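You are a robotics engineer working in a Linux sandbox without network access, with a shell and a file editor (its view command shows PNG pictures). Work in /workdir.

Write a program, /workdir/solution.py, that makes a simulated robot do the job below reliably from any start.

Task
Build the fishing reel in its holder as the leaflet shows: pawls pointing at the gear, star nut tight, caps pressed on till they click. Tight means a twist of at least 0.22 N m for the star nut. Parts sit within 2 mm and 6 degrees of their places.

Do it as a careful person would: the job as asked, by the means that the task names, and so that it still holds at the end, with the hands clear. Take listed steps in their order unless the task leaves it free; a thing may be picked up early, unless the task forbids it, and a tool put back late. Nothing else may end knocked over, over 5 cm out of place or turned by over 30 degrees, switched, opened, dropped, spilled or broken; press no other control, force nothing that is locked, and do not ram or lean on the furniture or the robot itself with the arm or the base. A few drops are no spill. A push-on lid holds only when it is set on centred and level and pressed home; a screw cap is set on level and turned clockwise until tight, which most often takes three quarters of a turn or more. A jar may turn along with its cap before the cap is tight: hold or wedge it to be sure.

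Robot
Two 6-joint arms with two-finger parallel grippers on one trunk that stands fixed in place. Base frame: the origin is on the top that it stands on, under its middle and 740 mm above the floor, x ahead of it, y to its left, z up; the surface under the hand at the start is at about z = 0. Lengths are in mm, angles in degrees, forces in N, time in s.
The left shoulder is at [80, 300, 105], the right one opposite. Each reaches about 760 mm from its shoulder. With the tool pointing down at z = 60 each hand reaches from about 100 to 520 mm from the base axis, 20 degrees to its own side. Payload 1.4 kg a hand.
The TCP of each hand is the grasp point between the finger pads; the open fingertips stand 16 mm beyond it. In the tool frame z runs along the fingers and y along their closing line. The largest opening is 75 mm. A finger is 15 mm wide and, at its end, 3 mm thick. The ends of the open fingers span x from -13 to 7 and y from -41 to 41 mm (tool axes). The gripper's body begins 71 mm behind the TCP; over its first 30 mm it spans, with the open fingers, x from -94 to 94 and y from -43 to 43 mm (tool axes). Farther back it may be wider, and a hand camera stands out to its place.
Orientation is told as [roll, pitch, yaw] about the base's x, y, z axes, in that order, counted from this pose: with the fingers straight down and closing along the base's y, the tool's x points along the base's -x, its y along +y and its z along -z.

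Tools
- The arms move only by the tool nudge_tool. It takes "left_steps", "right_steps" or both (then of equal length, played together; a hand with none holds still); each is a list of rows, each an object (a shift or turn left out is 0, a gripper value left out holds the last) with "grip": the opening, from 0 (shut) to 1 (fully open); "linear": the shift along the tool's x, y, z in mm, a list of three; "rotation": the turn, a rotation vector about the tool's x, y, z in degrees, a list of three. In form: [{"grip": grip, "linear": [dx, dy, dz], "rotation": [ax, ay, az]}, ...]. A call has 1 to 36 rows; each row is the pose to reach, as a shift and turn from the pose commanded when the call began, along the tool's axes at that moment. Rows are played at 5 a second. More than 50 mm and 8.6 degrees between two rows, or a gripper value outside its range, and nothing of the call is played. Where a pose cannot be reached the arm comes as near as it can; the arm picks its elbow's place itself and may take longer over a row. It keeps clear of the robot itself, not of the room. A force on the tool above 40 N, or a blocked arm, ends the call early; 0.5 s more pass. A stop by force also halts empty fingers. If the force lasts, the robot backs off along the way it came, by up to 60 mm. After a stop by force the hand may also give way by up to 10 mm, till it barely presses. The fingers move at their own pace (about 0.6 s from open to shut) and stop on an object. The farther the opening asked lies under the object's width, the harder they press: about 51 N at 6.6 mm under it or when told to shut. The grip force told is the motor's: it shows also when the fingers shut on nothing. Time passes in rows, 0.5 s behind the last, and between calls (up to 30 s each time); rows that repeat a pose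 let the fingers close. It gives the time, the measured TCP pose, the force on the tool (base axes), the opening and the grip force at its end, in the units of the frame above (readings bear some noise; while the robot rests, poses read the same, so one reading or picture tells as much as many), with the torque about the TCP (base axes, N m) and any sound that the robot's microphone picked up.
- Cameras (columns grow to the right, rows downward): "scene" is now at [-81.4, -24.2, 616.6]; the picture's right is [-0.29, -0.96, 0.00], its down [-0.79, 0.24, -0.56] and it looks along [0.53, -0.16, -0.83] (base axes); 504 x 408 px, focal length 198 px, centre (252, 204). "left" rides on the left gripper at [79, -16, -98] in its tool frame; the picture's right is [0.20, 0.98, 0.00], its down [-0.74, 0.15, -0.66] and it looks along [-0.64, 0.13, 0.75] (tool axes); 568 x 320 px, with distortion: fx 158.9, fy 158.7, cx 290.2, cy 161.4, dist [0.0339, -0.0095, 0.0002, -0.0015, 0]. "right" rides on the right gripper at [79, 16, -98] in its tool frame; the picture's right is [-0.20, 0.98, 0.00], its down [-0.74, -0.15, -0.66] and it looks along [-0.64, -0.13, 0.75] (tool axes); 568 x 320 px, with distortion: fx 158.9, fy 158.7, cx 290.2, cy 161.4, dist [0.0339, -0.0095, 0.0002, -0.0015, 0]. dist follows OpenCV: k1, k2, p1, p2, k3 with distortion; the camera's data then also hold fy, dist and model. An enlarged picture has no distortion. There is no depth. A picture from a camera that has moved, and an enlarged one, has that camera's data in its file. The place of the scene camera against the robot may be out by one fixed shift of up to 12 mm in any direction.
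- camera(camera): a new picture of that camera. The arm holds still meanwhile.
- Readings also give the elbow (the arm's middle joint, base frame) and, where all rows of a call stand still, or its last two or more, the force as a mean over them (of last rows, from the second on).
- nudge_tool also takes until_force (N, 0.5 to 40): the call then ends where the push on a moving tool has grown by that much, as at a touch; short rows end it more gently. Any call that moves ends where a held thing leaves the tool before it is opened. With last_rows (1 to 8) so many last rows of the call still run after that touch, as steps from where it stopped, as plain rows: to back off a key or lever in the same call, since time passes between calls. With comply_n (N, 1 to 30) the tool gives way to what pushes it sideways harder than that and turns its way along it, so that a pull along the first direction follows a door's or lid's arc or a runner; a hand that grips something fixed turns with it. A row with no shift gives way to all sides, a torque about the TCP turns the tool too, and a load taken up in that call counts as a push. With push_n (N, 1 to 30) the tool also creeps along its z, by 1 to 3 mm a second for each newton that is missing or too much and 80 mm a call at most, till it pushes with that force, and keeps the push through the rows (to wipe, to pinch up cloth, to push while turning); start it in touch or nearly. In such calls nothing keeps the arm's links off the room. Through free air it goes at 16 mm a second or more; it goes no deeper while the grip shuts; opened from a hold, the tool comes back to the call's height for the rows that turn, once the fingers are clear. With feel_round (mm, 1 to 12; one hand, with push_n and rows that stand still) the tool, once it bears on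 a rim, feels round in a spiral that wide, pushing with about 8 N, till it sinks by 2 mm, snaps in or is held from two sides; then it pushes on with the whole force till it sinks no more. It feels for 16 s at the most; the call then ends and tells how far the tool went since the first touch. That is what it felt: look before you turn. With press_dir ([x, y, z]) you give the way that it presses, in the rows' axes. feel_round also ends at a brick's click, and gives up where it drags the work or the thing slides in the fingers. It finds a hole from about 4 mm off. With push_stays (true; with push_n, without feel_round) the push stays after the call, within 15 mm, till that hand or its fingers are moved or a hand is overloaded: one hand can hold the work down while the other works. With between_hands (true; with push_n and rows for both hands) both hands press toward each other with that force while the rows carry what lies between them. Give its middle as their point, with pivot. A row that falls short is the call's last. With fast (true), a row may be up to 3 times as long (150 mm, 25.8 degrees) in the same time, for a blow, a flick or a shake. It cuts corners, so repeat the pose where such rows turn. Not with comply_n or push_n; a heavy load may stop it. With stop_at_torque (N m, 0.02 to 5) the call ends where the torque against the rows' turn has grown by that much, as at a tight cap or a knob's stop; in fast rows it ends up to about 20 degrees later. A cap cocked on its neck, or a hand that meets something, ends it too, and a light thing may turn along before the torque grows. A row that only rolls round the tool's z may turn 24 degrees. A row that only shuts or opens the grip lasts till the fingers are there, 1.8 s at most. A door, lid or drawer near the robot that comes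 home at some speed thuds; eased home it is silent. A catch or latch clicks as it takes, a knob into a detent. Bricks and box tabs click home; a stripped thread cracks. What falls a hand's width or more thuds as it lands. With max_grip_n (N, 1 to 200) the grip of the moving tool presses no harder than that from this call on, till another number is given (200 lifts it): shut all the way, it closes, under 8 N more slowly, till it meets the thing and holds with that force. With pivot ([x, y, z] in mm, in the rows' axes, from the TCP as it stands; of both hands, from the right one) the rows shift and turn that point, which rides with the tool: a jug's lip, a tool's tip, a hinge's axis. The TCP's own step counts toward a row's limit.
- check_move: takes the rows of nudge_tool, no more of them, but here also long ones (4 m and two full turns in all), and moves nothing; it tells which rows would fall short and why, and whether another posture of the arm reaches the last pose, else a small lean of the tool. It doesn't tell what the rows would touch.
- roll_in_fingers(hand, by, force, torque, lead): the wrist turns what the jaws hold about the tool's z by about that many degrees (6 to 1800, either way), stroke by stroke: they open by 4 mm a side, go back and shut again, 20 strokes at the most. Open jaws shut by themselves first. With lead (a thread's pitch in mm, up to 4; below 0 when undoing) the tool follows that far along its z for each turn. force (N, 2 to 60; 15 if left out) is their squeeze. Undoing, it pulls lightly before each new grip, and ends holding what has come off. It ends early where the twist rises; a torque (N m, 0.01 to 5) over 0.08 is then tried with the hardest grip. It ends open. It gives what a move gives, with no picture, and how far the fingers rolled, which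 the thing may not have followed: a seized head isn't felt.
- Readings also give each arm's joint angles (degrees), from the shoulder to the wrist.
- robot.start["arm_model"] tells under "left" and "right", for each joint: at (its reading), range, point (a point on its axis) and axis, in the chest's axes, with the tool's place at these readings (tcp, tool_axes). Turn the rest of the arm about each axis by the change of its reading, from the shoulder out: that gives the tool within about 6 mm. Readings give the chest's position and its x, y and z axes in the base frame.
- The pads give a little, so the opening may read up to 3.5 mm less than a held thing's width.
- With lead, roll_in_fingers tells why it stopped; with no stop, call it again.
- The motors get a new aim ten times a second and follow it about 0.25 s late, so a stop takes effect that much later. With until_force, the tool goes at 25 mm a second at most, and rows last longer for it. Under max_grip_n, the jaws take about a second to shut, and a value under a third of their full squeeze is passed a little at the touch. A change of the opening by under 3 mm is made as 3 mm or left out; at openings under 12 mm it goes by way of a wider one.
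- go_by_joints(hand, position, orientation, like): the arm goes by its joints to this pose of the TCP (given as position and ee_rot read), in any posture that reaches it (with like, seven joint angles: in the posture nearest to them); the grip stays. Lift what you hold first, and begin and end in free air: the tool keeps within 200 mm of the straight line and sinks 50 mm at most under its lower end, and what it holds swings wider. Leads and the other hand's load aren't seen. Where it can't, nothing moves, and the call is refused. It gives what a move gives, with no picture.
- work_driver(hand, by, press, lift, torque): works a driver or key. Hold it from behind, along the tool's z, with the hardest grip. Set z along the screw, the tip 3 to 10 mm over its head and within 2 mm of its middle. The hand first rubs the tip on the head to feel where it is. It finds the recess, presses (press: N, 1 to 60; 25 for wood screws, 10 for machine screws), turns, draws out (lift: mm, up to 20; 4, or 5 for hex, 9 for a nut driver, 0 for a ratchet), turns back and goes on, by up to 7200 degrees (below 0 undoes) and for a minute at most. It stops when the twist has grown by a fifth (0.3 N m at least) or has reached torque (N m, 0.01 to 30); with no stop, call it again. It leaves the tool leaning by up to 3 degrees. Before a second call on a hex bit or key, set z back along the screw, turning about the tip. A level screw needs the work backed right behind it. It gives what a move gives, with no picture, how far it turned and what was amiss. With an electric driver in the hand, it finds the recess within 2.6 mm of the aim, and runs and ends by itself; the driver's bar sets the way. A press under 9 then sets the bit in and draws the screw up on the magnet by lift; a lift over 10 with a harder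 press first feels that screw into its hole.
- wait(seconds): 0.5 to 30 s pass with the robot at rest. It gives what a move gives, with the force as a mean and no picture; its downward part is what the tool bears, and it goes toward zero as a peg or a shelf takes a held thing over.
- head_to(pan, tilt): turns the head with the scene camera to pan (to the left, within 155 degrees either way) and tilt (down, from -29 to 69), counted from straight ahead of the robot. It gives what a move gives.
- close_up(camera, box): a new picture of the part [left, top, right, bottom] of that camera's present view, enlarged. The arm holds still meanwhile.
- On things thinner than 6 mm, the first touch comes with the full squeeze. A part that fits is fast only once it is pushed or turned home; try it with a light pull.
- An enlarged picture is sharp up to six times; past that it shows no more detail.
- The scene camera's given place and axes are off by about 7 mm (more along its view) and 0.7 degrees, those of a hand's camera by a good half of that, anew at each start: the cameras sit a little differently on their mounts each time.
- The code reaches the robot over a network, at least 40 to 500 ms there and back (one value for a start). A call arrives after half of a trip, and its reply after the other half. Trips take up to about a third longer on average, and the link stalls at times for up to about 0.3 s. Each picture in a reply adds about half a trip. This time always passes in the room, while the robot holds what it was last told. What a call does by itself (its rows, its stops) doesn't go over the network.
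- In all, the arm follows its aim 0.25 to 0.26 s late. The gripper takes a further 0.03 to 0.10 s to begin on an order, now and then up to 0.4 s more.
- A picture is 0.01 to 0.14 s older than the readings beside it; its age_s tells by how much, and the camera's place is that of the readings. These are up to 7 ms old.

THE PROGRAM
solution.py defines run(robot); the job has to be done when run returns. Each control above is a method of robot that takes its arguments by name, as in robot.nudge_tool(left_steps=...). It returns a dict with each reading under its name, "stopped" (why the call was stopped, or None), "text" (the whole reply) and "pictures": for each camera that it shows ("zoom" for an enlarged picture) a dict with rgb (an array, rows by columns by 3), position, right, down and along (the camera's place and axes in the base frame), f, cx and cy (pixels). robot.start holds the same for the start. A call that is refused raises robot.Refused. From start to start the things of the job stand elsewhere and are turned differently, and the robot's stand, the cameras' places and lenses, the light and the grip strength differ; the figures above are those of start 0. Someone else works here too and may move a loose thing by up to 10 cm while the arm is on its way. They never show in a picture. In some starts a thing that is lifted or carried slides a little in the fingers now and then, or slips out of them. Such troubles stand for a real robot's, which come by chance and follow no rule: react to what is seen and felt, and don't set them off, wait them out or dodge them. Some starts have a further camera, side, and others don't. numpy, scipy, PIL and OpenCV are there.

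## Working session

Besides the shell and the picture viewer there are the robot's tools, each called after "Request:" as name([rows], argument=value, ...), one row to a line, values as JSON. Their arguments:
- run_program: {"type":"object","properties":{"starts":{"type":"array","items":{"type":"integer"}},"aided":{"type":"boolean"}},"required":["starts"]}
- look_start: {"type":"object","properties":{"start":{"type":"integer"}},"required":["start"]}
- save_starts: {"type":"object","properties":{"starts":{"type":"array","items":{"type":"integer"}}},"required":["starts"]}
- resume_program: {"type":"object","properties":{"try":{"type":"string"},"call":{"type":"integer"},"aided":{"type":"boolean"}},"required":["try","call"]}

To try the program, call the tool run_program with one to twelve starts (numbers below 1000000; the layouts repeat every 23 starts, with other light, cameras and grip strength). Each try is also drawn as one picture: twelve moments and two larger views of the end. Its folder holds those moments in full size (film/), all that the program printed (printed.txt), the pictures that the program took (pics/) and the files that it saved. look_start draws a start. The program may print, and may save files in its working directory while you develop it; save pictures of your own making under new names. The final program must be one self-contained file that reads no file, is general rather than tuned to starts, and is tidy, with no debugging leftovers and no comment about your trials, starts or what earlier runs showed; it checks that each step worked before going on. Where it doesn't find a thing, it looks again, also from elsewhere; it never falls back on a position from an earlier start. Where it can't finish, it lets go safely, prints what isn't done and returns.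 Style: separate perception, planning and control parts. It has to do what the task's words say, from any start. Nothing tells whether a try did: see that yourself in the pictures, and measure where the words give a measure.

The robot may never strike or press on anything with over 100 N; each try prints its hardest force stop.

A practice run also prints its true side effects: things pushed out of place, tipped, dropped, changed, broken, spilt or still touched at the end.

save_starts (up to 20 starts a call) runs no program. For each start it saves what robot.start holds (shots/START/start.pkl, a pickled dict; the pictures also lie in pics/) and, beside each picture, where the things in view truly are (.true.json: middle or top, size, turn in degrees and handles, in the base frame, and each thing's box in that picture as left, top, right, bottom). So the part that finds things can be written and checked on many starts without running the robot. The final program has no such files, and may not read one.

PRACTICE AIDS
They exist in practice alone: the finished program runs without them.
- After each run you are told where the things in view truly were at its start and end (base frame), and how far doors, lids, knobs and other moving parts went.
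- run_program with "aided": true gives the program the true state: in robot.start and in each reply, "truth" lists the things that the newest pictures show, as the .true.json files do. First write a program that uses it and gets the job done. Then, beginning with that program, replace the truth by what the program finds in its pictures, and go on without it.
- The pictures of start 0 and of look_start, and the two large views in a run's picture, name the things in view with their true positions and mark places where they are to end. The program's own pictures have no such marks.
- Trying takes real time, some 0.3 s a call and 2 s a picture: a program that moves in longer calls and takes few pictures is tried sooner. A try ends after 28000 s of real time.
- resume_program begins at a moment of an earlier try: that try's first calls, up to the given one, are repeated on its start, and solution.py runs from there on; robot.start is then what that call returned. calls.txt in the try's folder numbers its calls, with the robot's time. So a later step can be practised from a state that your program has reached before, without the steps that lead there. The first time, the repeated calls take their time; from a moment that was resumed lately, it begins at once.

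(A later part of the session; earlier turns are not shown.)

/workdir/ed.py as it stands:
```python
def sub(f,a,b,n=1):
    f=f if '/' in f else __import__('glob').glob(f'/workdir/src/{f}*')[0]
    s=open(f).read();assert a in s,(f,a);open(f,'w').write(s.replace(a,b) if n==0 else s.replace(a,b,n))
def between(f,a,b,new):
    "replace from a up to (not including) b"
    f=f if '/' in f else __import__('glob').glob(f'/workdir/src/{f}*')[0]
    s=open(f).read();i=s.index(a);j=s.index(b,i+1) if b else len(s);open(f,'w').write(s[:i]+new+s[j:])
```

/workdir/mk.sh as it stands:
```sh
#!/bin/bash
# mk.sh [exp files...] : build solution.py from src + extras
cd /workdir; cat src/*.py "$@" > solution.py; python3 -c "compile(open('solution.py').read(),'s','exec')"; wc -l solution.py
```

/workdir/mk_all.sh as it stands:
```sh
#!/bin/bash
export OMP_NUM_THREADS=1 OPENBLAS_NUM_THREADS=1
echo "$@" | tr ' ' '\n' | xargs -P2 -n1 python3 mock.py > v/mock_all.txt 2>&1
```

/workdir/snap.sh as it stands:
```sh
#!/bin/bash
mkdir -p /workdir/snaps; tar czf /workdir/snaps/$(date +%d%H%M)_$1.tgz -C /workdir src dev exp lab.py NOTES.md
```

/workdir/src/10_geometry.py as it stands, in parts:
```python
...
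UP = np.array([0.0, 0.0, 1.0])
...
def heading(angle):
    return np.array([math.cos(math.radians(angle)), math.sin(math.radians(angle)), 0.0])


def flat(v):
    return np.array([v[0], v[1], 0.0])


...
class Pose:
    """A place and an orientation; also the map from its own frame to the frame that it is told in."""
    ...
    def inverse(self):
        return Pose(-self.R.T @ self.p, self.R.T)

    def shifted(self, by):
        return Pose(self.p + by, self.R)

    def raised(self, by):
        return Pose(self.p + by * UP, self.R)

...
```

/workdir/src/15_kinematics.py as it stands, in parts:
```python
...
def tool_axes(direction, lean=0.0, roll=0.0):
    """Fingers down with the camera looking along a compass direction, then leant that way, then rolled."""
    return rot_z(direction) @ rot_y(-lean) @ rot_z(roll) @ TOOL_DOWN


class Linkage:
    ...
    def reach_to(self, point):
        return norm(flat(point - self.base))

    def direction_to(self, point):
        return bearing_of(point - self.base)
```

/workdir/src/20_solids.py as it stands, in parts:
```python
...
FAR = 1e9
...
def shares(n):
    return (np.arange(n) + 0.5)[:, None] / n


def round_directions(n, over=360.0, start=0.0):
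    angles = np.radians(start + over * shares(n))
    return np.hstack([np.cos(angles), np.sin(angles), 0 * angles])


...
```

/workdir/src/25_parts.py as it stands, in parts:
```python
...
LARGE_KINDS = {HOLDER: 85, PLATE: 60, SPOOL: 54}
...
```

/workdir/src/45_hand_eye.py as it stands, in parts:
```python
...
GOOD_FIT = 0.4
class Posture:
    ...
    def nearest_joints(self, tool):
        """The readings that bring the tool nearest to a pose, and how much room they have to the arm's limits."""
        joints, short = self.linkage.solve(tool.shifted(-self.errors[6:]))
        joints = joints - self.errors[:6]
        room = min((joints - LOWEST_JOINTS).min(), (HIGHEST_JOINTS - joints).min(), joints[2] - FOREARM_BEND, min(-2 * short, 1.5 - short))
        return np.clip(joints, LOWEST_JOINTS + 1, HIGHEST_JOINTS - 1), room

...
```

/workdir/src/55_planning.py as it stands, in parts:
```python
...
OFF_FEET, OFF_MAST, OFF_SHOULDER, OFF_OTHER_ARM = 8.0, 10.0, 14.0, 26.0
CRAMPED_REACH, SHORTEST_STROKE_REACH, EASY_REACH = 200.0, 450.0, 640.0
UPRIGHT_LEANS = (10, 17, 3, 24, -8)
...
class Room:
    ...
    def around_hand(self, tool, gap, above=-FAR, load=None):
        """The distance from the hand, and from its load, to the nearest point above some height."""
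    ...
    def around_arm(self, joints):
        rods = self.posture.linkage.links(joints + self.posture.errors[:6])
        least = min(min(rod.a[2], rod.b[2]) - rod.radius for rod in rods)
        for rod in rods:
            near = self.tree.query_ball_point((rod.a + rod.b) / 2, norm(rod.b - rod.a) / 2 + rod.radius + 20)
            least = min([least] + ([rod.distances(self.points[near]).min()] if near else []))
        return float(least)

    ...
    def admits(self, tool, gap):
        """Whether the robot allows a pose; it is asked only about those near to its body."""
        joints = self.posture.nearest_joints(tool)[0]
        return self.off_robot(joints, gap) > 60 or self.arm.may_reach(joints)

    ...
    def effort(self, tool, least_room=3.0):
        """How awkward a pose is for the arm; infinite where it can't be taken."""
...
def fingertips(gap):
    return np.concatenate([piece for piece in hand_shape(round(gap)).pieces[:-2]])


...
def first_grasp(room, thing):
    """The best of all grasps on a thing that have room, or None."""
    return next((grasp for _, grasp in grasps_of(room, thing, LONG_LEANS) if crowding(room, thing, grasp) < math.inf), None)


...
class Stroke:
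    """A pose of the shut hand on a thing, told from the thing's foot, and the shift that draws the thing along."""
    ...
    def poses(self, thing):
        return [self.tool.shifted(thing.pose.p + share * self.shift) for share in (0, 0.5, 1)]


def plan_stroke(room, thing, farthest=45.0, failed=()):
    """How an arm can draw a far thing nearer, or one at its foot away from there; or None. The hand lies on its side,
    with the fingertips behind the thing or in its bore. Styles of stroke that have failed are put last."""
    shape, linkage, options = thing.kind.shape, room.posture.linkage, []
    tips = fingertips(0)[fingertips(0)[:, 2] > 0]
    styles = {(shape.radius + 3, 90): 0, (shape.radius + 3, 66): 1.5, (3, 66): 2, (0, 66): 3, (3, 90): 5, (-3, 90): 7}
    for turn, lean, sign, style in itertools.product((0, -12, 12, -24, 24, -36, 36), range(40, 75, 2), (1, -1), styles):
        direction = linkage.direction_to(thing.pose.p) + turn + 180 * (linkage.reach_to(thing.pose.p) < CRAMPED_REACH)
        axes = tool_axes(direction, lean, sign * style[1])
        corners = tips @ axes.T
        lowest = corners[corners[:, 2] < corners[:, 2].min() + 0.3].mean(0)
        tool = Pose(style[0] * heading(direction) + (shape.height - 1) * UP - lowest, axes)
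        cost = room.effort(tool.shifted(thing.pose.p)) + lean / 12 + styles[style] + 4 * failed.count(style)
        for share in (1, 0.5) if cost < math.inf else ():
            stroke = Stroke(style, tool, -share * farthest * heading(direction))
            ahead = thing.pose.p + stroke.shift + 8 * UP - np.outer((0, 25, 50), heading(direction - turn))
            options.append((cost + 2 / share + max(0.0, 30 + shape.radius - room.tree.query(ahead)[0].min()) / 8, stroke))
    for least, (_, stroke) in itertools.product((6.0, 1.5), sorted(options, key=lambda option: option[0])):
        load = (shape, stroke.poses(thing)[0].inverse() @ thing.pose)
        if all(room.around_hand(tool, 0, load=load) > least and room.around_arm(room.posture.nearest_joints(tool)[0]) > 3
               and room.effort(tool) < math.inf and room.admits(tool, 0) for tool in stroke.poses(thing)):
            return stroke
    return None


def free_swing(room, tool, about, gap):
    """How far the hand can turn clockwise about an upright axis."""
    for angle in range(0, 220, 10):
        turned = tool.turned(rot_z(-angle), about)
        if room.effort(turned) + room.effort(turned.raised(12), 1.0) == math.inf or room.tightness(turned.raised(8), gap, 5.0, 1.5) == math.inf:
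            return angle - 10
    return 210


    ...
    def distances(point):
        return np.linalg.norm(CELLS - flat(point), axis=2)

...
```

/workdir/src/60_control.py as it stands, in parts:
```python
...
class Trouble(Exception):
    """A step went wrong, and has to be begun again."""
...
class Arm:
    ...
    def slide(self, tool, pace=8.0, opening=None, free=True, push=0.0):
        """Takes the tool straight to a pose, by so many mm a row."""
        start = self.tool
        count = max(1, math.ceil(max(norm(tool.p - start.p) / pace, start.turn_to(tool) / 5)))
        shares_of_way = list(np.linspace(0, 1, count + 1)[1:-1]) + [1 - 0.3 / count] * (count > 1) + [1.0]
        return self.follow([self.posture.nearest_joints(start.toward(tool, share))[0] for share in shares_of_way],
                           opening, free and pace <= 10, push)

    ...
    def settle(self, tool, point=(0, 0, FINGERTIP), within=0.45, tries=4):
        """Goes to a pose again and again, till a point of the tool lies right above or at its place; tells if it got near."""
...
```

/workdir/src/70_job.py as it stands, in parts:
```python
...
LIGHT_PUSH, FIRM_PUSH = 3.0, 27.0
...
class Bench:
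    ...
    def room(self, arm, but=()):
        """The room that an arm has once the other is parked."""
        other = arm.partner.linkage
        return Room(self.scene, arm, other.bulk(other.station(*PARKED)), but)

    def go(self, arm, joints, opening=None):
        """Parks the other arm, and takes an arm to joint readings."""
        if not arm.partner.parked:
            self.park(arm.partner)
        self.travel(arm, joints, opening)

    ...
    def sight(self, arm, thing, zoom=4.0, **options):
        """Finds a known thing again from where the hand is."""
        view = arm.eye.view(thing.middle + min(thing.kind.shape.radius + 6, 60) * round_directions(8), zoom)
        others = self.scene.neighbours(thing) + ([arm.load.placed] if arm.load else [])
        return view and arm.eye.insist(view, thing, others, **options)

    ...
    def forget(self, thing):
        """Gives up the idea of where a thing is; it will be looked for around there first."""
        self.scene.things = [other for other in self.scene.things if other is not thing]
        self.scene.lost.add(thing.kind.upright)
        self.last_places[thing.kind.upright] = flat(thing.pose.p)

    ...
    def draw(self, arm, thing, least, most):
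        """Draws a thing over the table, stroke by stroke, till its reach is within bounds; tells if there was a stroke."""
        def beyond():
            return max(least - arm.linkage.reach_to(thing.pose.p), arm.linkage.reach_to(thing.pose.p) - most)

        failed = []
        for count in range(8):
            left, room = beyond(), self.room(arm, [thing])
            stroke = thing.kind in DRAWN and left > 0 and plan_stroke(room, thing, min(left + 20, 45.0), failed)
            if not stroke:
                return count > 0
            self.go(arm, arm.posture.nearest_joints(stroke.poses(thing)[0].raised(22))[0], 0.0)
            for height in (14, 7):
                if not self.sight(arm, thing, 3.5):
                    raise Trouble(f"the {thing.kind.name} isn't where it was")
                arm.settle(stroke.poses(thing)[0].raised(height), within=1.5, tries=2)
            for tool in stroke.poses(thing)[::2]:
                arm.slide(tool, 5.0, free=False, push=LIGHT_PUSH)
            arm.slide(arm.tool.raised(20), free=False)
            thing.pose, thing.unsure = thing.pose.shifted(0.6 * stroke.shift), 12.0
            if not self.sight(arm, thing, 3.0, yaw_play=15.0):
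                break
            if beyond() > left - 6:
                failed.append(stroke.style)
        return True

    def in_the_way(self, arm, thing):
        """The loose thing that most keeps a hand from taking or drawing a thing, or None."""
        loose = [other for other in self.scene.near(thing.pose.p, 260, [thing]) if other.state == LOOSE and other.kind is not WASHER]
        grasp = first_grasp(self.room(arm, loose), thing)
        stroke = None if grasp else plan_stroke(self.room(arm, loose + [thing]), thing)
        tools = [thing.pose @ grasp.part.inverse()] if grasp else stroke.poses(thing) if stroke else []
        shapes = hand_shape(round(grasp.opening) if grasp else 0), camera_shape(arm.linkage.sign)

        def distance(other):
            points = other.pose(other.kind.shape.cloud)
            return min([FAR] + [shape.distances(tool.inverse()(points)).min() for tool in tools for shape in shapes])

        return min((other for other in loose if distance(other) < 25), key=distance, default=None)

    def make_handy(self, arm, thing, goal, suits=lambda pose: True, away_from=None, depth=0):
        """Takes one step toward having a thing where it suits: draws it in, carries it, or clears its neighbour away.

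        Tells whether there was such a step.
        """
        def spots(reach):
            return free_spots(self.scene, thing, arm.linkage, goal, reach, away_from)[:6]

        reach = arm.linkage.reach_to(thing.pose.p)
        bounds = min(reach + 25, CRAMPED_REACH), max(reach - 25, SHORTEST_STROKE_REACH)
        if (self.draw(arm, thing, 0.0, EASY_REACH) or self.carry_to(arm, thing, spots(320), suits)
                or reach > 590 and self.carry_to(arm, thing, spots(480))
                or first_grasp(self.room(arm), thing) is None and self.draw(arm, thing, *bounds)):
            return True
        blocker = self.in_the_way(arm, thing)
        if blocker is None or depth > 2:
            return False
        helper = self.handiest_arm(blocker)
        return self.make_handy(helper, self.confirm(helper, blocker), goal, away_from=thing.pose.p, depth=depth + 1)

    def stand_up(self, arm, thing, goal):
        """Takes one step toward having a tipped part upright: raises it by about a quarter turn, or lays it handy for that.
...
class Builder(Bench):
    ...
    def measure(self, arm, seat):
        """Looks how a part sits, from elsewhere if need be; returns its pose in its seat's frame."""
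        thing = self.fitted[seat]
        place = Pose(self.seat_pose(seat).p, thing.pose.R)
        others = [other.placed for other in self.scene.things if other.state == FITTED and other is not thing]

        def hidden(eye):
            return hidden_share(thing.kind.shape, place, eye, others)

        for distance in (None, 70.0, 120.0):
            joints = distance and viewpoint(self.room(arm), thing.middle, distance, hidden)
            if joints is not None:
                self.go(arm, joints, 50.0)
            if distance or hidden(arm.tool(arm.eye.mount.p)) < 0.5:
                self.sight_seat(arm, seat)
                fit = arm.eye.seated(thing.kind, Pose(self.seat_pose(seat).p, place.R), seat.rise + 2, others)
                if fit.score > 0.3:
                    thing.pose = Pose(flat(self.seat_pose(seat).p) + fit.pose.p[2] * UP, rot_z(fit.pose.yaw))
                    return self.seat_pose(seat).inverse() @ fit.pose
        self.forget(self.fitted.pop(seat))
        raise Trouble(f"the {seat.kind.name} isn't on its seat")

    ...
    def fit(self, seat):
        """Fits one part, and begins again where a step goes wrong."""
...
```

View /workdir/v/a.png

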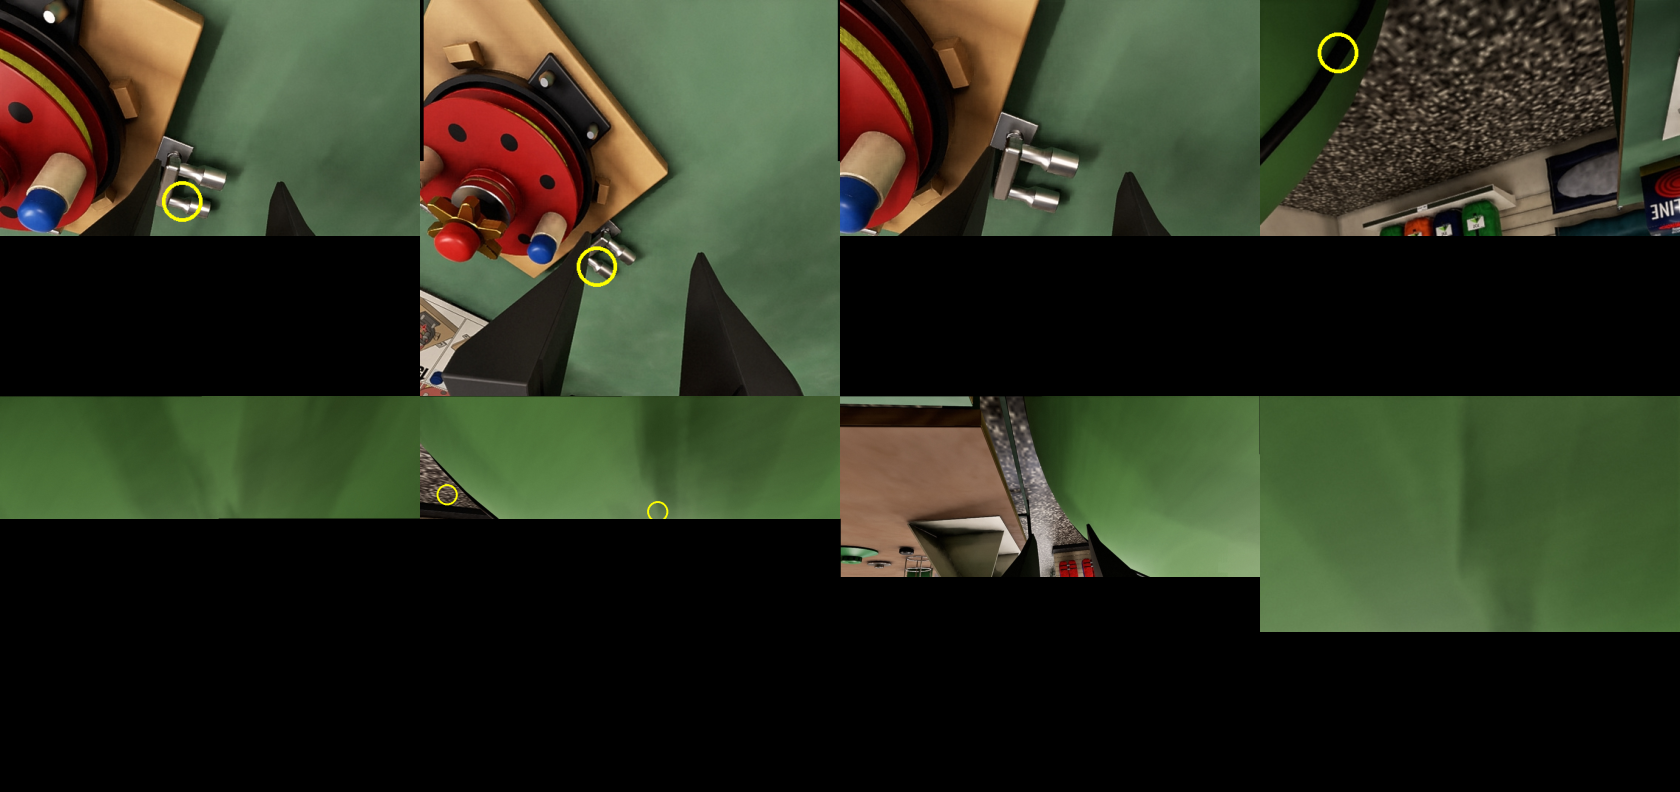

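```bash
cd /workdir && cat src/60_control.py; grep -h MEASURE runs/04*/trace.txt runs/038*/trace.txt | sed 's/.*MEASURE #[0-9]* //' | awk '{n="";i=1;while($i!~/^[0-9]/){n=n" "$i;i++}; print n, $i}' | sort | awk '{k=$0; sub(/ [^ ]*$/,"",k); a[k]=a[k]" "$NF; c[k]++} END{for(k in a) print k, c[k], substr(a[k],1,60)}'
```

```text
# ======================================================================================================
# Control: moving an arm
# ======================================================================================================

FULL_OPENING = 75.0
USUAL_TRAIL = np.array([0.2, 0.62, 0.38, 0.3, 0.43, 0.22])
MOST_SAG = np.array([0.15, 1.0, 1.0, 1.0, 0.4, 0.3])
JOINT_STIFFNESS = np.array([80.0, 80.0, 80.0, 10.0, 10.0, 10.0])


class Trouble(Exception):
    """A step went wrong, and has to be begun again."""


class Slip(Trouble):
    """The load has left the fingers."""


class Arm:
    """Moves one arm. Friction makes each joint trail its aim, so the aim is put ahead by what was seen of that."""

    def __init__(self, robot, side):
        self.robot, self.side = robot, side
        self.posture = Posture(side, robot.start)
        self.linkage = self.posture.linkage
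        self.eye = HandEye(robot, self.posture)
        self.aim = self.posture.read.copy()
        self.trail = USUAL_TRAIL * [[-1], [1]]
        self.aim_known = True
        self.way_back, self.answers = [], {}
        self.push = 0.0
        self.clicks = 0
        self.reply = robot.start
        self.load = self.grasp = self.partner = None

    @property
    def tool(self):
        return self.posture.tool

    @property
    def gap(self):
        return self.posture.gap

    @property
    def parked(self):
        return bool(np.abs(self.posture.read - self.linkage.station(*PARKED)).max() < 6)

    def note(self, reply):
        self.reply = reply
        self.posture.note(reply)
        self.clicks += any(sound in reply["text"] for sound in ("click", "snap"))
        if self.load:
            self.load.pose = self.tool @ self.grasp.part

    def rows(self, aims, opening=None):
        """Joint aims as rows, with turns that go on steadily past half a turn."""
        back, turn, rows = self.linkage.tool(self.aim).inverse(), np.zeros(3), []
        for step in (back @ self.linkage.tool(aim) for aim in aims):
            short = rotation_vector(step.R)
            turn = short if norm(short - turn) < 180 else short - 360 * unit(short)
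            rows.append({"linear": step.p.tolist(), "rotation": turn.tolist()})
        if opening is not None:
            rows[0]["grip"] = float(np.clip(opening / FULL_OPENING, 0, 1))
        return {self.side + "_steps": rows}

    def verdict(self, stations):
        """What the robot says of a way through some joint readings, with the fingers as they stand; nothing moves."""
        aims = [self.aim] + [joints + self.trail.mean(0) for joints in stations]
        aims = np.concatenate([np.linspace(a, b, 1 + 35 // len(stations))[1:] for a, b in zip(aims, aims[1:])] + [aims[-1:]])
        try:
            return self.robot.check_move(**self.rows(aims))["text"]
        except self.robot.Refused:
            return ""

    def may_pass(self, stations):
        return not stations or "would meet" not in self.verdict(stations)

    def may_reach(self, joints):
        """Whether the robot lets the arm stand like this, once the other arm is parked."""
        key = (*np.round(joints / 2), round(self.gap / 5), self.partner.parked)
        if key not in self.answers:
            text = self.verdict([joints])
            self.answers[key] = "no clear posture" not in text or "other arm" in text and not self.partner.parked
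        return self.answers[key]

    def play(self, aims, opening=None, **options):
        """Plays rows of joint aims; tells whether all were played."""
        aims = np.clip(aims, LOWEST_JOINTS + 0.3, HIGHEST_JOINTS - 0.3)
        aims[:, 2] = np.maximum(aims[:, 2], FOREARM_BEND + 1)
        for batch in np.split(aims, range(36, len(aims), 36)):
            try:
                self.note(self.robot.nudge_tool(**self.rows(batch, opening), **options))
            except self.robot.Refused as refusal:
                raise Trouble(f"a move was refused: {refusal}") from None
            passed, self.aim = [self.aim, *batch], batch[-1]
            refused = re.search(r"as far as the arm can: row (\d+)", self.reply["text"])
            stopped = refused or self.reply["stopped"]
            if self.reply["stopped"]:
                self.lose_aim()
                self.partner.lose_aim()
            elif refused:
                self.posture.shun(passed[int(refused[1])])
                self.lose_aim()
                self.find_aim(passed[max(int(refused[1]) - 2, 0)])
            if self.load and (self.gap < self.grasp.hold.width - 6 or "left the tool" in self.reply["text"]):
                raise Slip(f"the {self.load.kind.name} slipped out of the fingers")
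            if stopped:
                return False
        return True

    def follow(self, path, opening=None, free=False, push=0.0, **options):
        """Goes through joint readings, pushing down with some force by the end.

        After a slow move through free air, it notes how far each joint trails.
        """
        self.find_aim()
        middle, half = self.trail.mean(0), (self.trail[1] - self.trail[0]) / 2
        lead, last, aims = np.clip((self.ahead - middle) / half, -1, 1), self.posture.read, []
        for joints, force in zip(path, np.linspace(self.push, push, len(path) + 1)[1:]):
            lead, last = np.clip(lead + (joints - last) / 0.06, -1, 1), joints
            aims.append(joints + middle + lead * half + self.bend(joints, force))
        self.push = push
        done = self.play(self.in_steps(aims + aims[-1:]), opening, **options)
        if done and free and not push:
            surprise = np.clip(self.ahead - middle - lead * half, -0.3, 0.3) * (np.abs(lead) > 0.99)
            middle = np.clip(middle + 0.25 * surprise, -MOST_SAG, MOST_SAG)
            half = np.clip(half + 0.2 * surprise * lead, 0.4 * USUAL_TRAIL, 2.5 * USUAL_TRAIL)
            self.trail = middle + half * [[-1], [1]]
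        return done

    @property
    def ahead(self):
        """How far the aim is ahead of the joints, apart from what the load and the push need."""
        return self.aim - self.posture.read - self.bend(self.posture.read, self.push)

    def bend(self, joints, push):
        """How far the aim has to be ahead of the joints for the hand to bear its load and push down with a force."""
        force = (self.load.kind.weight if self.load else 0.0) - push
        levers = np.degrees(self.linkage.twist(joints, self.linkage.tool(joints)((0, 0, 12)))[2]) / 1000
        return np.degrees(levers * force / JOINT_STIFFNESS)

    def in_steps(self, aims):
        """Puts in rows where two aims lie too far apart."""
        rows = [self.aim]
        for aim in aims:
            for count in itertools.count(2):
                between = np.linspace(rows[-1], aim, count)
                poses = [self.linkage.tool(joints) for joints in between]
                if all(norm(a.p - b.p) < 46 and a.turn_to(b) < 8 for a, b in zip(poses, poses[1:])):
                    break
            rows += list(between[1:])
        return np.array(rows[1:])

    def travel(self, stations, pace=40.0):
        """Goes by the joints from station to station, slowing down at each."""
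        path = [self.posture.read]
        for last, station in zip(path + stations, stations):
            poses = [self.linkage.tool(joints) for joints in np.linspace(last, station, 7)]
            rows = sum(max(norm(a.p - b.p) / pace, a.turn_to(b) / 7.0) for a, b in zip(poses, poses[1:]))
            if rows > 0.02:
                share = np.linspace(0, 1, 2 + math.ceil(1.25 * rows))[1:]
                share = share - np.sin(2 * math.pi * share) / (8 * math.pi)
                path += [last + part * (station - last) for part in share]
        done = self.follow(path[1:] or path)
        misses = np.abs(path - self.posture.read).max(1)
        self.way_back = path[misses.argmin()::-1]
        if done and misses[-1] > 6:
            self.lose_aim()
        if not done or misses[-1] > 6:
            self.posture.shun(self.posture.read, path[-1])
            raise Trouble("the arm was stopped on its way")

    def slide(self, tool, pace=8.0, opening=None, free=True, push=0.0):
        """Takes the tool straight to a pose, by so many mm a row."""
        start = self.tool
        count = max(1, math.ceil(max(norm(tool.p - start.p) / pace, start.turn_to(tool) / 5)))
        shares_of_way = list(np.linspace(0, 1, count + 1)[1:-1]) + [1 - 0.3 / count] * (count > 1) + [1.0]
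        return self.follow([self.posture.nearest_joints(start.toward(tool, share))[0] for share in shares_of_way],
                           opening, free and pace <= 10, push)

    def swing(self, tool, about, angle, push=0.0, **options):
        """Turns the tool from a pose about an upright axis."""
        angles = np.linspace(0, angle, 1 + math.ceil(abs(angle) / 7.5))[1:]
        path = [self.posture.nearest_joints(tool.turned(rot_z(a), about))[0] for a in angles]
        return not path or self.follow(path, push=push, **options)

    @property
    def twist(self):
        """The torque against a clockwise turn."""
        return float(self.reply[self.side + "_ft_torque"][2])

    def settle(self, tool, point=(0, 0, FINGERTIP), within=0.45, tries=4):
        """Goes to a pose again and again, till a point of the tool lies right above or at its place; tells if it got near."""
        for attempt in range(tries + 2):
            miss = tool(point) - self.tool(point)
            near = norm(miss[:2]) < within + 2.5
            if near and (attempt >= tries or norm(miss[:2]) < within and abs(miss[2]) < max(within, 1.2)
                         and self.tool.turn_to(tool) < max(within, 0.8)):
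                return True
            if attempt == tries:
                self.lose_aim()
            self.slide(tool)
        return norm(flat(tool(point) - self.tool(point))) < within + 2.5

    def lower(self, tool, step=9.0):
        """Sinks to a pose by short steps; tells whether nothing held the hand or its load up."""
        for _ in range(30):
            height = max(self.tool.p[2] - tool.p[2] - step, 0.0)
            self.slide(tool.raised(height), 5.0, free=False)
            if self.tool.p[2] - tool.p[2] - height > (3.5 if height == 0 else 0.6 * step):
                return False
            if height == 0:
                return True
        return False

    def touch_down(self, tool, beyond=8.0):
        """Sinks through a pose till the hand or its load is held up; tells whether it was."""
        for depth in np.arange(2.5, beyond + 0.1, 2.0):
            if not self.slide(tool.raised(-depth), 4.0, free=False):
                break
            if self.tool.p[2] - (tool.p[2] - depth) > 1.7:
                return True
        return False

    def press(self, tool, firmest, beyond=3.0):
        """Goes down the line through a pose, pushing the harder the less it sinks, till it sinks no more or there is a click."""
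        push, clicks = 0.0, self.clicks
        for _ in range(40):
            before = self.tool.p[2]
            if not self.slide(tool.raised(before - 6 - tool.p[2]), 3.0, free=False, push=push) or self.clicks > clicks:
                return
            sunk, off = before - self.tool.p[2], self.tool.p - tool.p
            if sunk < 0.4 and push >= firmest or off[2] < -beyond or norm(off[:2]) > 7:
                return
            push = min(push + max(5 - sunk, 0.0), firmest)

    def relax(self):
        """Aims the joints at where they are."""
        self.push = 0.0
        self.play(self.in_steps(list(np.linspace(self.aim, self.posture.read + self.trail.mean(0), 3)[1:])))

    def open(self, opening):
        for _ in range(2):
            if abs(self.gap - opening) > 2:
                self.play(np.array([self.aim] * 2), opening)

    def close(self, force):
        self.play(np.array([self.aim] * 3), 0.0, max_grip_n=force)

    def lose_aim(self):
        self.aim, self.aim_known, self.push = self.posture.read.copy(), False, 0.0

    def find_aim(self, joints=None):
        """After a stop the aim is not known exactly; an absolute move to where the hand is, or near by, sets it anew."""
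        if not self.aim_known:
            joints = self.aim if joints is None else joints
            aim = self.linkage.tool(joints)
            axes = aim.R @ TOOL_DOWN
            angles = [bearing_of((axes[2, 2], axes[2, 1])), -math.degrees(math.asin(axes[2, 0])), bearing_of(axes[:, 0])]
            with contextlib.suppress(self.robot.Refused):
                self.note(self.robot.go_by_joints(hand=self.side, position=aim.p.tolist(), orientation=angles,
                                                  like=list(self.reply[self.side + "_joint angles"])))
                self.aim, self.aim_known = joints, True
 sleeve 21  0.58 0.58 0.59 0.60 0.61 0.61 0.61 0.63 0.63 0.63 0.63 0.64
 gear 23  0.59 0.62 0.63 0.64 0.64 0.65 0.65 0.66 0.67 0.67 0.68 0.68
 spindle cap 20  0.78 0.81 0.82 0.83 0.85 0.85 0.85 0.85 0.86 0.87 0.87 0.87
 spool 23  0.58 0.62 0.63 0.64 0.64 0.65 0.65 0.65 0.66 0.67 0.67 0.68
 handle 40  0.63 0.64 0.64 0.68 0.69 0.70 0.70 0.70 0.71 0.71 0.73 0.73
 back plate 24  0.64 0.65 0.65 0.66 0.66 0.67 0.67 0.69 0.69 0.70 0.70 0.71
 star nut 304  0.54 0.55 0.55 0.55 0.56 0.56 0.56 0.56 0.56 0.56 0.56 0.56
 cork washer 21  0.73 0.73 0.73 0.74 0.74 0.76 0.76 0.77 0.78 0.78 0.78 0.78
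 line guard 37  0.31 0.56 0.56 0.58 0.61 0.62 0.62 0.62 0.63 0.64 0.64 0.65
 pawl 101  0.53 0.55 0.56 0.57 0.58 0.58 0.61 0.61 0.61 0.61 0.62 0.62
 pressure plate 21  0.69 0.73 0.73 0.73 0.74 0.74 0.74 0.74 0.75 0.76 0.76 0.76
 handle cap 39  0.72 0.73 0.75 0.76 0.76 0.77 0.78 0.78 0.79 0.80 0.81 0.81
 bearing 91  0.64 0.64 0.65 0.65 0.65 0.65 0.66 0.66 0.66 0.66 0.66 0.66
```

```bash
cd /workdir && cat > e2.py <<'E'
from ed import *
between('55','def plan_stroke(','def free_swing','''def dipped(axes, point):
    """The pose of the shut hand with some axes whose lowest corner is just under a point."""
    corners = fingertips(0)[fingertips(0)[:, 2] > 0] @ axes.T
    return Pose(point - UP - corners[corners[:, 2] < corners[:, 2].min() + 0.3].mean(0), axes)


def best_stroke(room, thing, options, with_thing):
    """Of some strokes with their costs, the best that has room for the hand, and for the thing if that is asked; or None."""
    for least, (cost, stroke) in itertools.product((6.0, 1.5), sorted(options, key=lambda option: option[0])):
        tools = stroke.poses(thing)
        load = (thing.kind.shape, tools[0].inverse() @ thing.pose) if with_thing else None
        if cost < math.inf and all(room.around_hand(tool, 0, load=load) > least and room.effort(tool) < math.inf
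                                   and room.around_arm(room.posture.nearest_joints(tool)[0]) > 3 and room.admits(tool, 0)
                                   for tool in tools) and room.effort(tools[0].raised(STROKE_CLEARANCE), -FAR) < math.inf:
            return stroke
    return None


def plan_stroke(room, thing, farthest=45.0, failed=()):
    """How an arm can draw a far thing nearer, or one at its foot away from there; or None. The hand lies on its side,
    with the fingertips behind the thing or in its bore. Styles of stroke that have failed are put last."""
    shape, linkage, options = thing.kind.shape, room.posture.linkage, []
    styles = {(shape.radius + 3, 90): 0, (shape.radius + 3, 66): 1.5, (3, 66): 2, (0, 66): 3, (3, 90): 5, (-3, 90): 7}
    for turn, lean, sign, style in itertools.product((0, -12, 12, -24, 24, -36, 36), range(40, 75, 2), (1, -1), styles):
        direction = linkage.direction_to(thing.pose.p) + turn + 180 * (linkage.reach_to(thing.pose.p) < CRAMPED_REACH)
        tool = dipped(tool_axes(direction, lean, sign * style[1]), style[0] * heading(direction) + shape.height * UP)
        cost = room.effort(tool.shifted(thing.pose.p)) + lean / 12 + styles[style] + 4 * failed.count(style)
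        for share in (1, 0.5) if cost < math.inf else ():
            stroke = Stroke(style, tool, -share * farthest * heading(direction))
            ahead = thing.pose.p + stroke.shift + 8 * UP - np.outer((0, 25, 50), heading(direction - turn))
            options.append((cost + 2 / share + max(0.0, 30 + shape.radius - room.tree.query(ahead)[0].min()) / 8, stroke))
    return best_stroke(room, thing, options, True)


def plan_freeing(room, thing):
    """How an arm can draw a thing away from what it lies against, with the fingertips on top of it or in its bore; or None."""
    shape, options = thing.kind.shape, []
    if thing.kind in LARGE_KINDS or thing.pose.p[2] > 1 or shape.distances(thing.pose.inverse()(room.points)).min() > 20:
        return None
    shift = max(35 * round_directions(16), key=lambda shift: room.tree.query(thing.middle + shares(4) * shift)[0].sum())
    for turn, lean in itertools.product(range(-90, 91, 15), (24, 31, 38, 44, 50)):
        tool = dipped(tool_axes(room.posture.linkage.direction_to(thing.pose.p) + turn, lean), (shape.height - 1) * UP)
        options.append((room.effort(tool.shifted(thing.pose.p)) + abs(lean - 31) / 12, Stroke(None, tool, shift)))
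    return best_stroke(room, thing, options, False)


''')
sub('55','CRAMPED_REACH, SHORTEST','STROKE_CLEARANCE = 22.0\nCRAMPED_REACH, SHORTEST')
between('70','            self.go(arm, arm.posture.nearest_joints(stroke.poses(thing)[0].raised(22))','    def in_the_way','''            if not self.drag(arm, thing, stroke):
                break
            if beyond() > left - 6:
                failed.append(stroke.style)
        return True

    def drag(self, arm, thing, stroke):
        """Makes a stroke on a thing; tells whether the thing is found again after it."""
        self.go(arm, arm.posture.nearest_joints(stroke.poses(thing)[0].raised(STROKE_CLEARANCE))[0], 0.0)
        for height in (14, 7):
            if not self.sight(arm, thing, 3.5):
                raise Trouble(f"the {thing.kind.name} isn't where it was")
            arm.settle(stroke.poses(thing)[0].raised(height), within=1.5, tries=2)
        for tool in stroke.poses(thing)[::2]:
            arm.slide(tool, 5.0, free=False, push=LIGHT_PUSH)
        arm.slide(arm.tool.raised(20), free=False)
        thing.pose, thing.unsure = thing.pose.shifted(0.6 * stroke.shift), 12.0
        return bool(self.sight(arm, thing, 3.0, yaw_play=15.0))

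''')
sub('70','''        if blocker is None or depth > 2:
            return False
''','''        if blocker is None or depth > 2:
            stroke = None if first_grasp(self.room(arm), thing) else plan_freeing(self.room(arm, [thing]), thing)
            if stroke and not self.drag(arm, thing, stroke):
                self.forget(thing)
            return bool(stroke)
''')
sub('70','draws it in, carries it, or clears its neighbour away.','draws it along, carries it, or clears its neighbour away.')
sub('70','                if fit.score > 0.3:\n                    thing.pose = Pose(flat(self.seat_pose','                if fit.score > GOOD_FIT:\n                    thing.pose = Pose(flat(self.seat_pose')
E
python3 e2.py; cat exp/tip.py; cat exp/inject.py; time ./mk_all.sh 13 7 2 5 9 0; cat v/mock_all.txt
```

```text
_NM={'pawl':'check pawl','gear':'ratchet gear','bearing':'ball bearing','spool':'line spool','sleeve':'spacer sleeve','handle':'reel handle','back plate':'reel back plate'}
def _tr(r,kind):
    tr=r.get('truth') or [];tr=tr['things'] if isinstance(tr,dict) else tr
    return [t for t in tr if t['name']==_NM.get(kind.name,kind.name)]
def _drop(b,R,arm,k):
    h=b.scene.one(HOLDER);kind=arm.load.kind;place=h.pose.raised(HOLDER_TOP+SPINDLE_TOP+15)
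    st=settings_of(b.room(arm),kind,arm.grasp,place,5,0,turns=ALL_WAYS)
    goal=arm.posture.nearest_joints(place@Pose(R=rot_z(st.turn))@arm.grasp.part.inverse())[0] if st else arm.linkage.station(0,250,150,20)
    P=[];of=arm.follow;arm.follow=lambda path,*a,**kw:(P.append(path),True)[1]
    try: b.travel(arm,goal)
    finally: del arm.follow
    path=P[0];k=min(k,len(path)-2);thing=arm.load;w=arm.grasp.hold.width;arm.load=None
    on=R.nudge_tool
    def nt(**kw):
        rows=kw[arm.side+'_steps'];rows[min(k,len(rows)-1)]['grip']=min(1,(w+8)/75);return on(**kw)
    R.nudge_tool=nt
    try: arm.follow(path[:k+2])
    finally: del R.nudge_tool
    thing.pose=arm.tool@arm.grasp.part;T('DROP',kind.name,thing.pose.p);b.forget(thing);arm.slide(arm.tool.raised(12),free=False)
def _tip(b,R,arm):
    """sets it down, takes it with a back lean, lets it go with a forward lean"""
    t=arm.load;b.put_aside(arm);t=b.confirm(arm,t);room=b.room(arm)
    if t.kind is PAWL: HOLDS[PAWL].insert(0,Hold((90,270),22.5,3.0))
    g=next(g for _,g in grasps_of(room,t,(-30,)) if g.hold is HOLDS[t.kind][0] and crowding(room,t,g)<math.inf)
    if t.kind is PAWL: HOLDS[PAWL].pop(0)
    b.pick(arm,t,g);arm.slide(arm.tool.raised(12));c=t.pose((0,0,t.kind.shape.height/2))
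    for lean in (55,48,40):
        tool=Pose(arm.tool.p,tool_axes(g.way+t.pose.yaw,lean));tool=tool.shifted(flat(c)+22*UP-(tool@g.part)((0,0,t.kind.shape.height/2)))
        if room.effort(tool)<math.inf: break
    arm.slide(tool,free=False);arm.load=None;arm.open(g.hold.width+14);T('TIP',t.kind.name,t.pose.p,lean);b.forget(t);arm.slide(arm.tool.raised(35),free=False)
def _get(b,R,seat):
    for _ in range(8):
        try:
            for a in b.arms:
                if a.load: b.recover(a,seat,sl)
            arm=b.fetch(seat);tr=min(_tr(R.camera(camera=arm.side),seat.kind),key=lambda t:norm(arm.tool.p-t['centre']),default={})
            print('GOT',seat.kind.name,'tilt',tr.get('tilt',0) if tr else '?');return arm
        except Trouble as e: print('trouble',e);sl=isinstance(e,Slip)
    raise Stuck('8 troubles')
def run(robot):
    R=_Robot(robot);b=Builder(R);seed=int(abs(robot.start['left_position'][0])*10)+int(abs(robot.start['right_position'][2])*10);rng=np.random.default_rng(seed)
    b.seat_pose=lambda s:b.scene.one(HOLDER).pose@SEATS[0].pose@(SEATS[5].pose if s.base is SPOOL else Pose())@s.pose
    try:
        b.start();b.find_holder()
        A=[HANDLE,HANDLE_CAP,GUARD,SPINDLE_CAP];B=[PAWL,SLEEVE,WASHER,BEARING]
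        for kind in [*rng.permutation(A)[:2],rng.choice(B)]:
            seat=next(s for s in SEATS if s.kind is kind)
            try:
                arm=_get(b,R,seat)
                for t in b.scene.loose(kind)[:kind.count-1]: t.state=FITTED
                if kind in (PAWL,SLEEVE,BEARING) or kind is not WASHER and rng.random()<.3: _tip(b,R,arm)
                else: _drop(b,R,arm,int(rng.integers(4,8)))
                b.put_aside(_get(b,R,seat))
            except (Stuck,Trouble,StopIteration) as e:
                print('FAILED',kind.name,repr(e))
                for a in b.arms:
                    if a.load: a.load=None;a.open(60)
    except Exception: print(traceback.format_exc()[-700:])
_RNG=[];_DONE=set()
@_wrap(Builder,'insert')
def _(old,b,arm,seat):
    R=b.robot
    if not _RNG: _RNG.append(np.random.default_rng(int(abs(R.start['left_position'][0])*10)+int(abs(R.start['right_position'][2])*10)))
    rng=_RNG[0];first=seat not in _DONE;_DONE.add(seat)
    if not first or rng.random()>(.33 if len(lies_of(seat.kind))>1 else .2): return old(b,arm,seat)
    k=int(rng.integers(3,8));of=arm.follow;on=R.nudge_tool
    def fo(path,*a,**kw):
        kk=min(k,len(path)-2)
        def nt(**kw):
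            rows=kw[arm.side+'_steps'];rows[min(kk,len(rows)-1)]['grip']=min(1,(arm.grasp.hold.width+8)/75);return on(**kw)
        R.nudge_tool=nt
        try: of(path[:kk+2])
        finally: del R.nudge_tool
        T('DROP',seat.kind.name,arm.load.pose.p);raise Slip('DROP '+seat.kind.name)
    arm.follow=fo
    try: return old(b,arm,seat)
    finally: del arm.follow
@_wrap(HandEye,'look_on_top')
def _(old,s,sc,base,kind):
    V=[];ov=s.view;s.view=lambda *a:(V.append(ov(*a)),V[-1])[1]
    try: old(s,sc,base,kind)
    finally: del s.view
    t=s.posture.tool;r=sc.loose(kind);n=V[0] and _shot('top',V[0],[(x.kind,t.inverse()@x.pose) for x in r],gap=s.posture.gap,tool=(t.p,t.R),things=_things(sc));T('TOP',n,base.kind.name,[f'{x.kind.name} {x.merit:.2f} {x.pose.p}' for x in r])
13 OK holder r [320, 553] grips 11 down pawl handl hi []  cpu 47
7 OK holder r [325, 552] grips 11 down back  pawl gear hi []  cpu 57
5 OK holder r [609, 356] grips 11 down press sleev star  spind line  hi []  cpu 54
2 OK holder r [264, 516] grips 13 down pawl spool beari hi [] {'SHORT     settle': 1} cpu 69
9 OK holder r [327, 552] grips 11 down gear beari hi []  cpu 54
0 OK holder r [612, 352] grips 11 down spool sleev spind handl hi ['cork washer31']  cpu 55
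real	2m53.221s
user	5m36.204s
sys	0m0.785s
```

```bash
cd /workdir && sed -n 120,200p dev/trace.py; ./snap.sh ctx16a; ./mk.sh dev/trace.py; df -h /workdir | tail -1
```

```text
        f=getattr(s._r,k)
        def g(**kw):
            s.n+=1;r=f(**kw)
            if r.get('truth'): _truth(r['truth']);_LT[0]=r['truth']
            return r
        return g
_print=print
def print(*a): T('PRINT',*a);_print(f'{_RT[0]:.0f}',*a)
_run=run
_RESUME=None
def _resume(robot,k,st):
    r=robot.wait(seconds=0.5);r['pictures']={n:robot.camera(camera=n)['pictures'][n] for n in('scene','left','right')}
    robot.start=r;robot.n+=st['n'];b=Builder(robot);K={k.name:k for k in [*globals().values(),*FALLEN_KINDS] if isinstance(k,Kind)}
    for nm,p,R,state,m,u in st['things']:
        t=Thing(K[nm],Pose(p,R),{K[a]:v for a,v in m.items()},u);t.state=state;t.turned=state==LOOSE or k in(11,12) and nm=='spool';b.scene.things.append(t)
    b.fitted={seat:min(b.scene.all_of(seat.kind,FITTED),key=lambda t:norm(t.pose.p-b.seat_pose(seat).p)) for seat in SEATS[:k]}
    b.scene.bare,b.scene.foreign,b.scene.searched=st['maps'];b.scene.map_clutter()
    for a,x in zip(b.arms,st['arms']):
        a.aim,a.trail,a.posture.errors,a.posture.covariance=x[:4];a.eye.mount=Pose(*x[4:6])
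    _hook(b,k,st)
def _hook(b,k,st):
    try:
        b.fitter=b.arms[1]
        for seat in STEPS[STEPS.index(SEATS[k]):]: b.fit(seat)
    except Stuck as e: print('not done:',e)
    b.finish()
def run(robot):
    try: _resume(_Robot(robot),*_RESUME) if _RESUME else _run(_Robot(robot))
    except Exception: print(traceback.format_exc()[-900:])
    T('END cpu',time.process_time())
3423 solution.py
/dev/vda        252G   11G   71G  14% /
```

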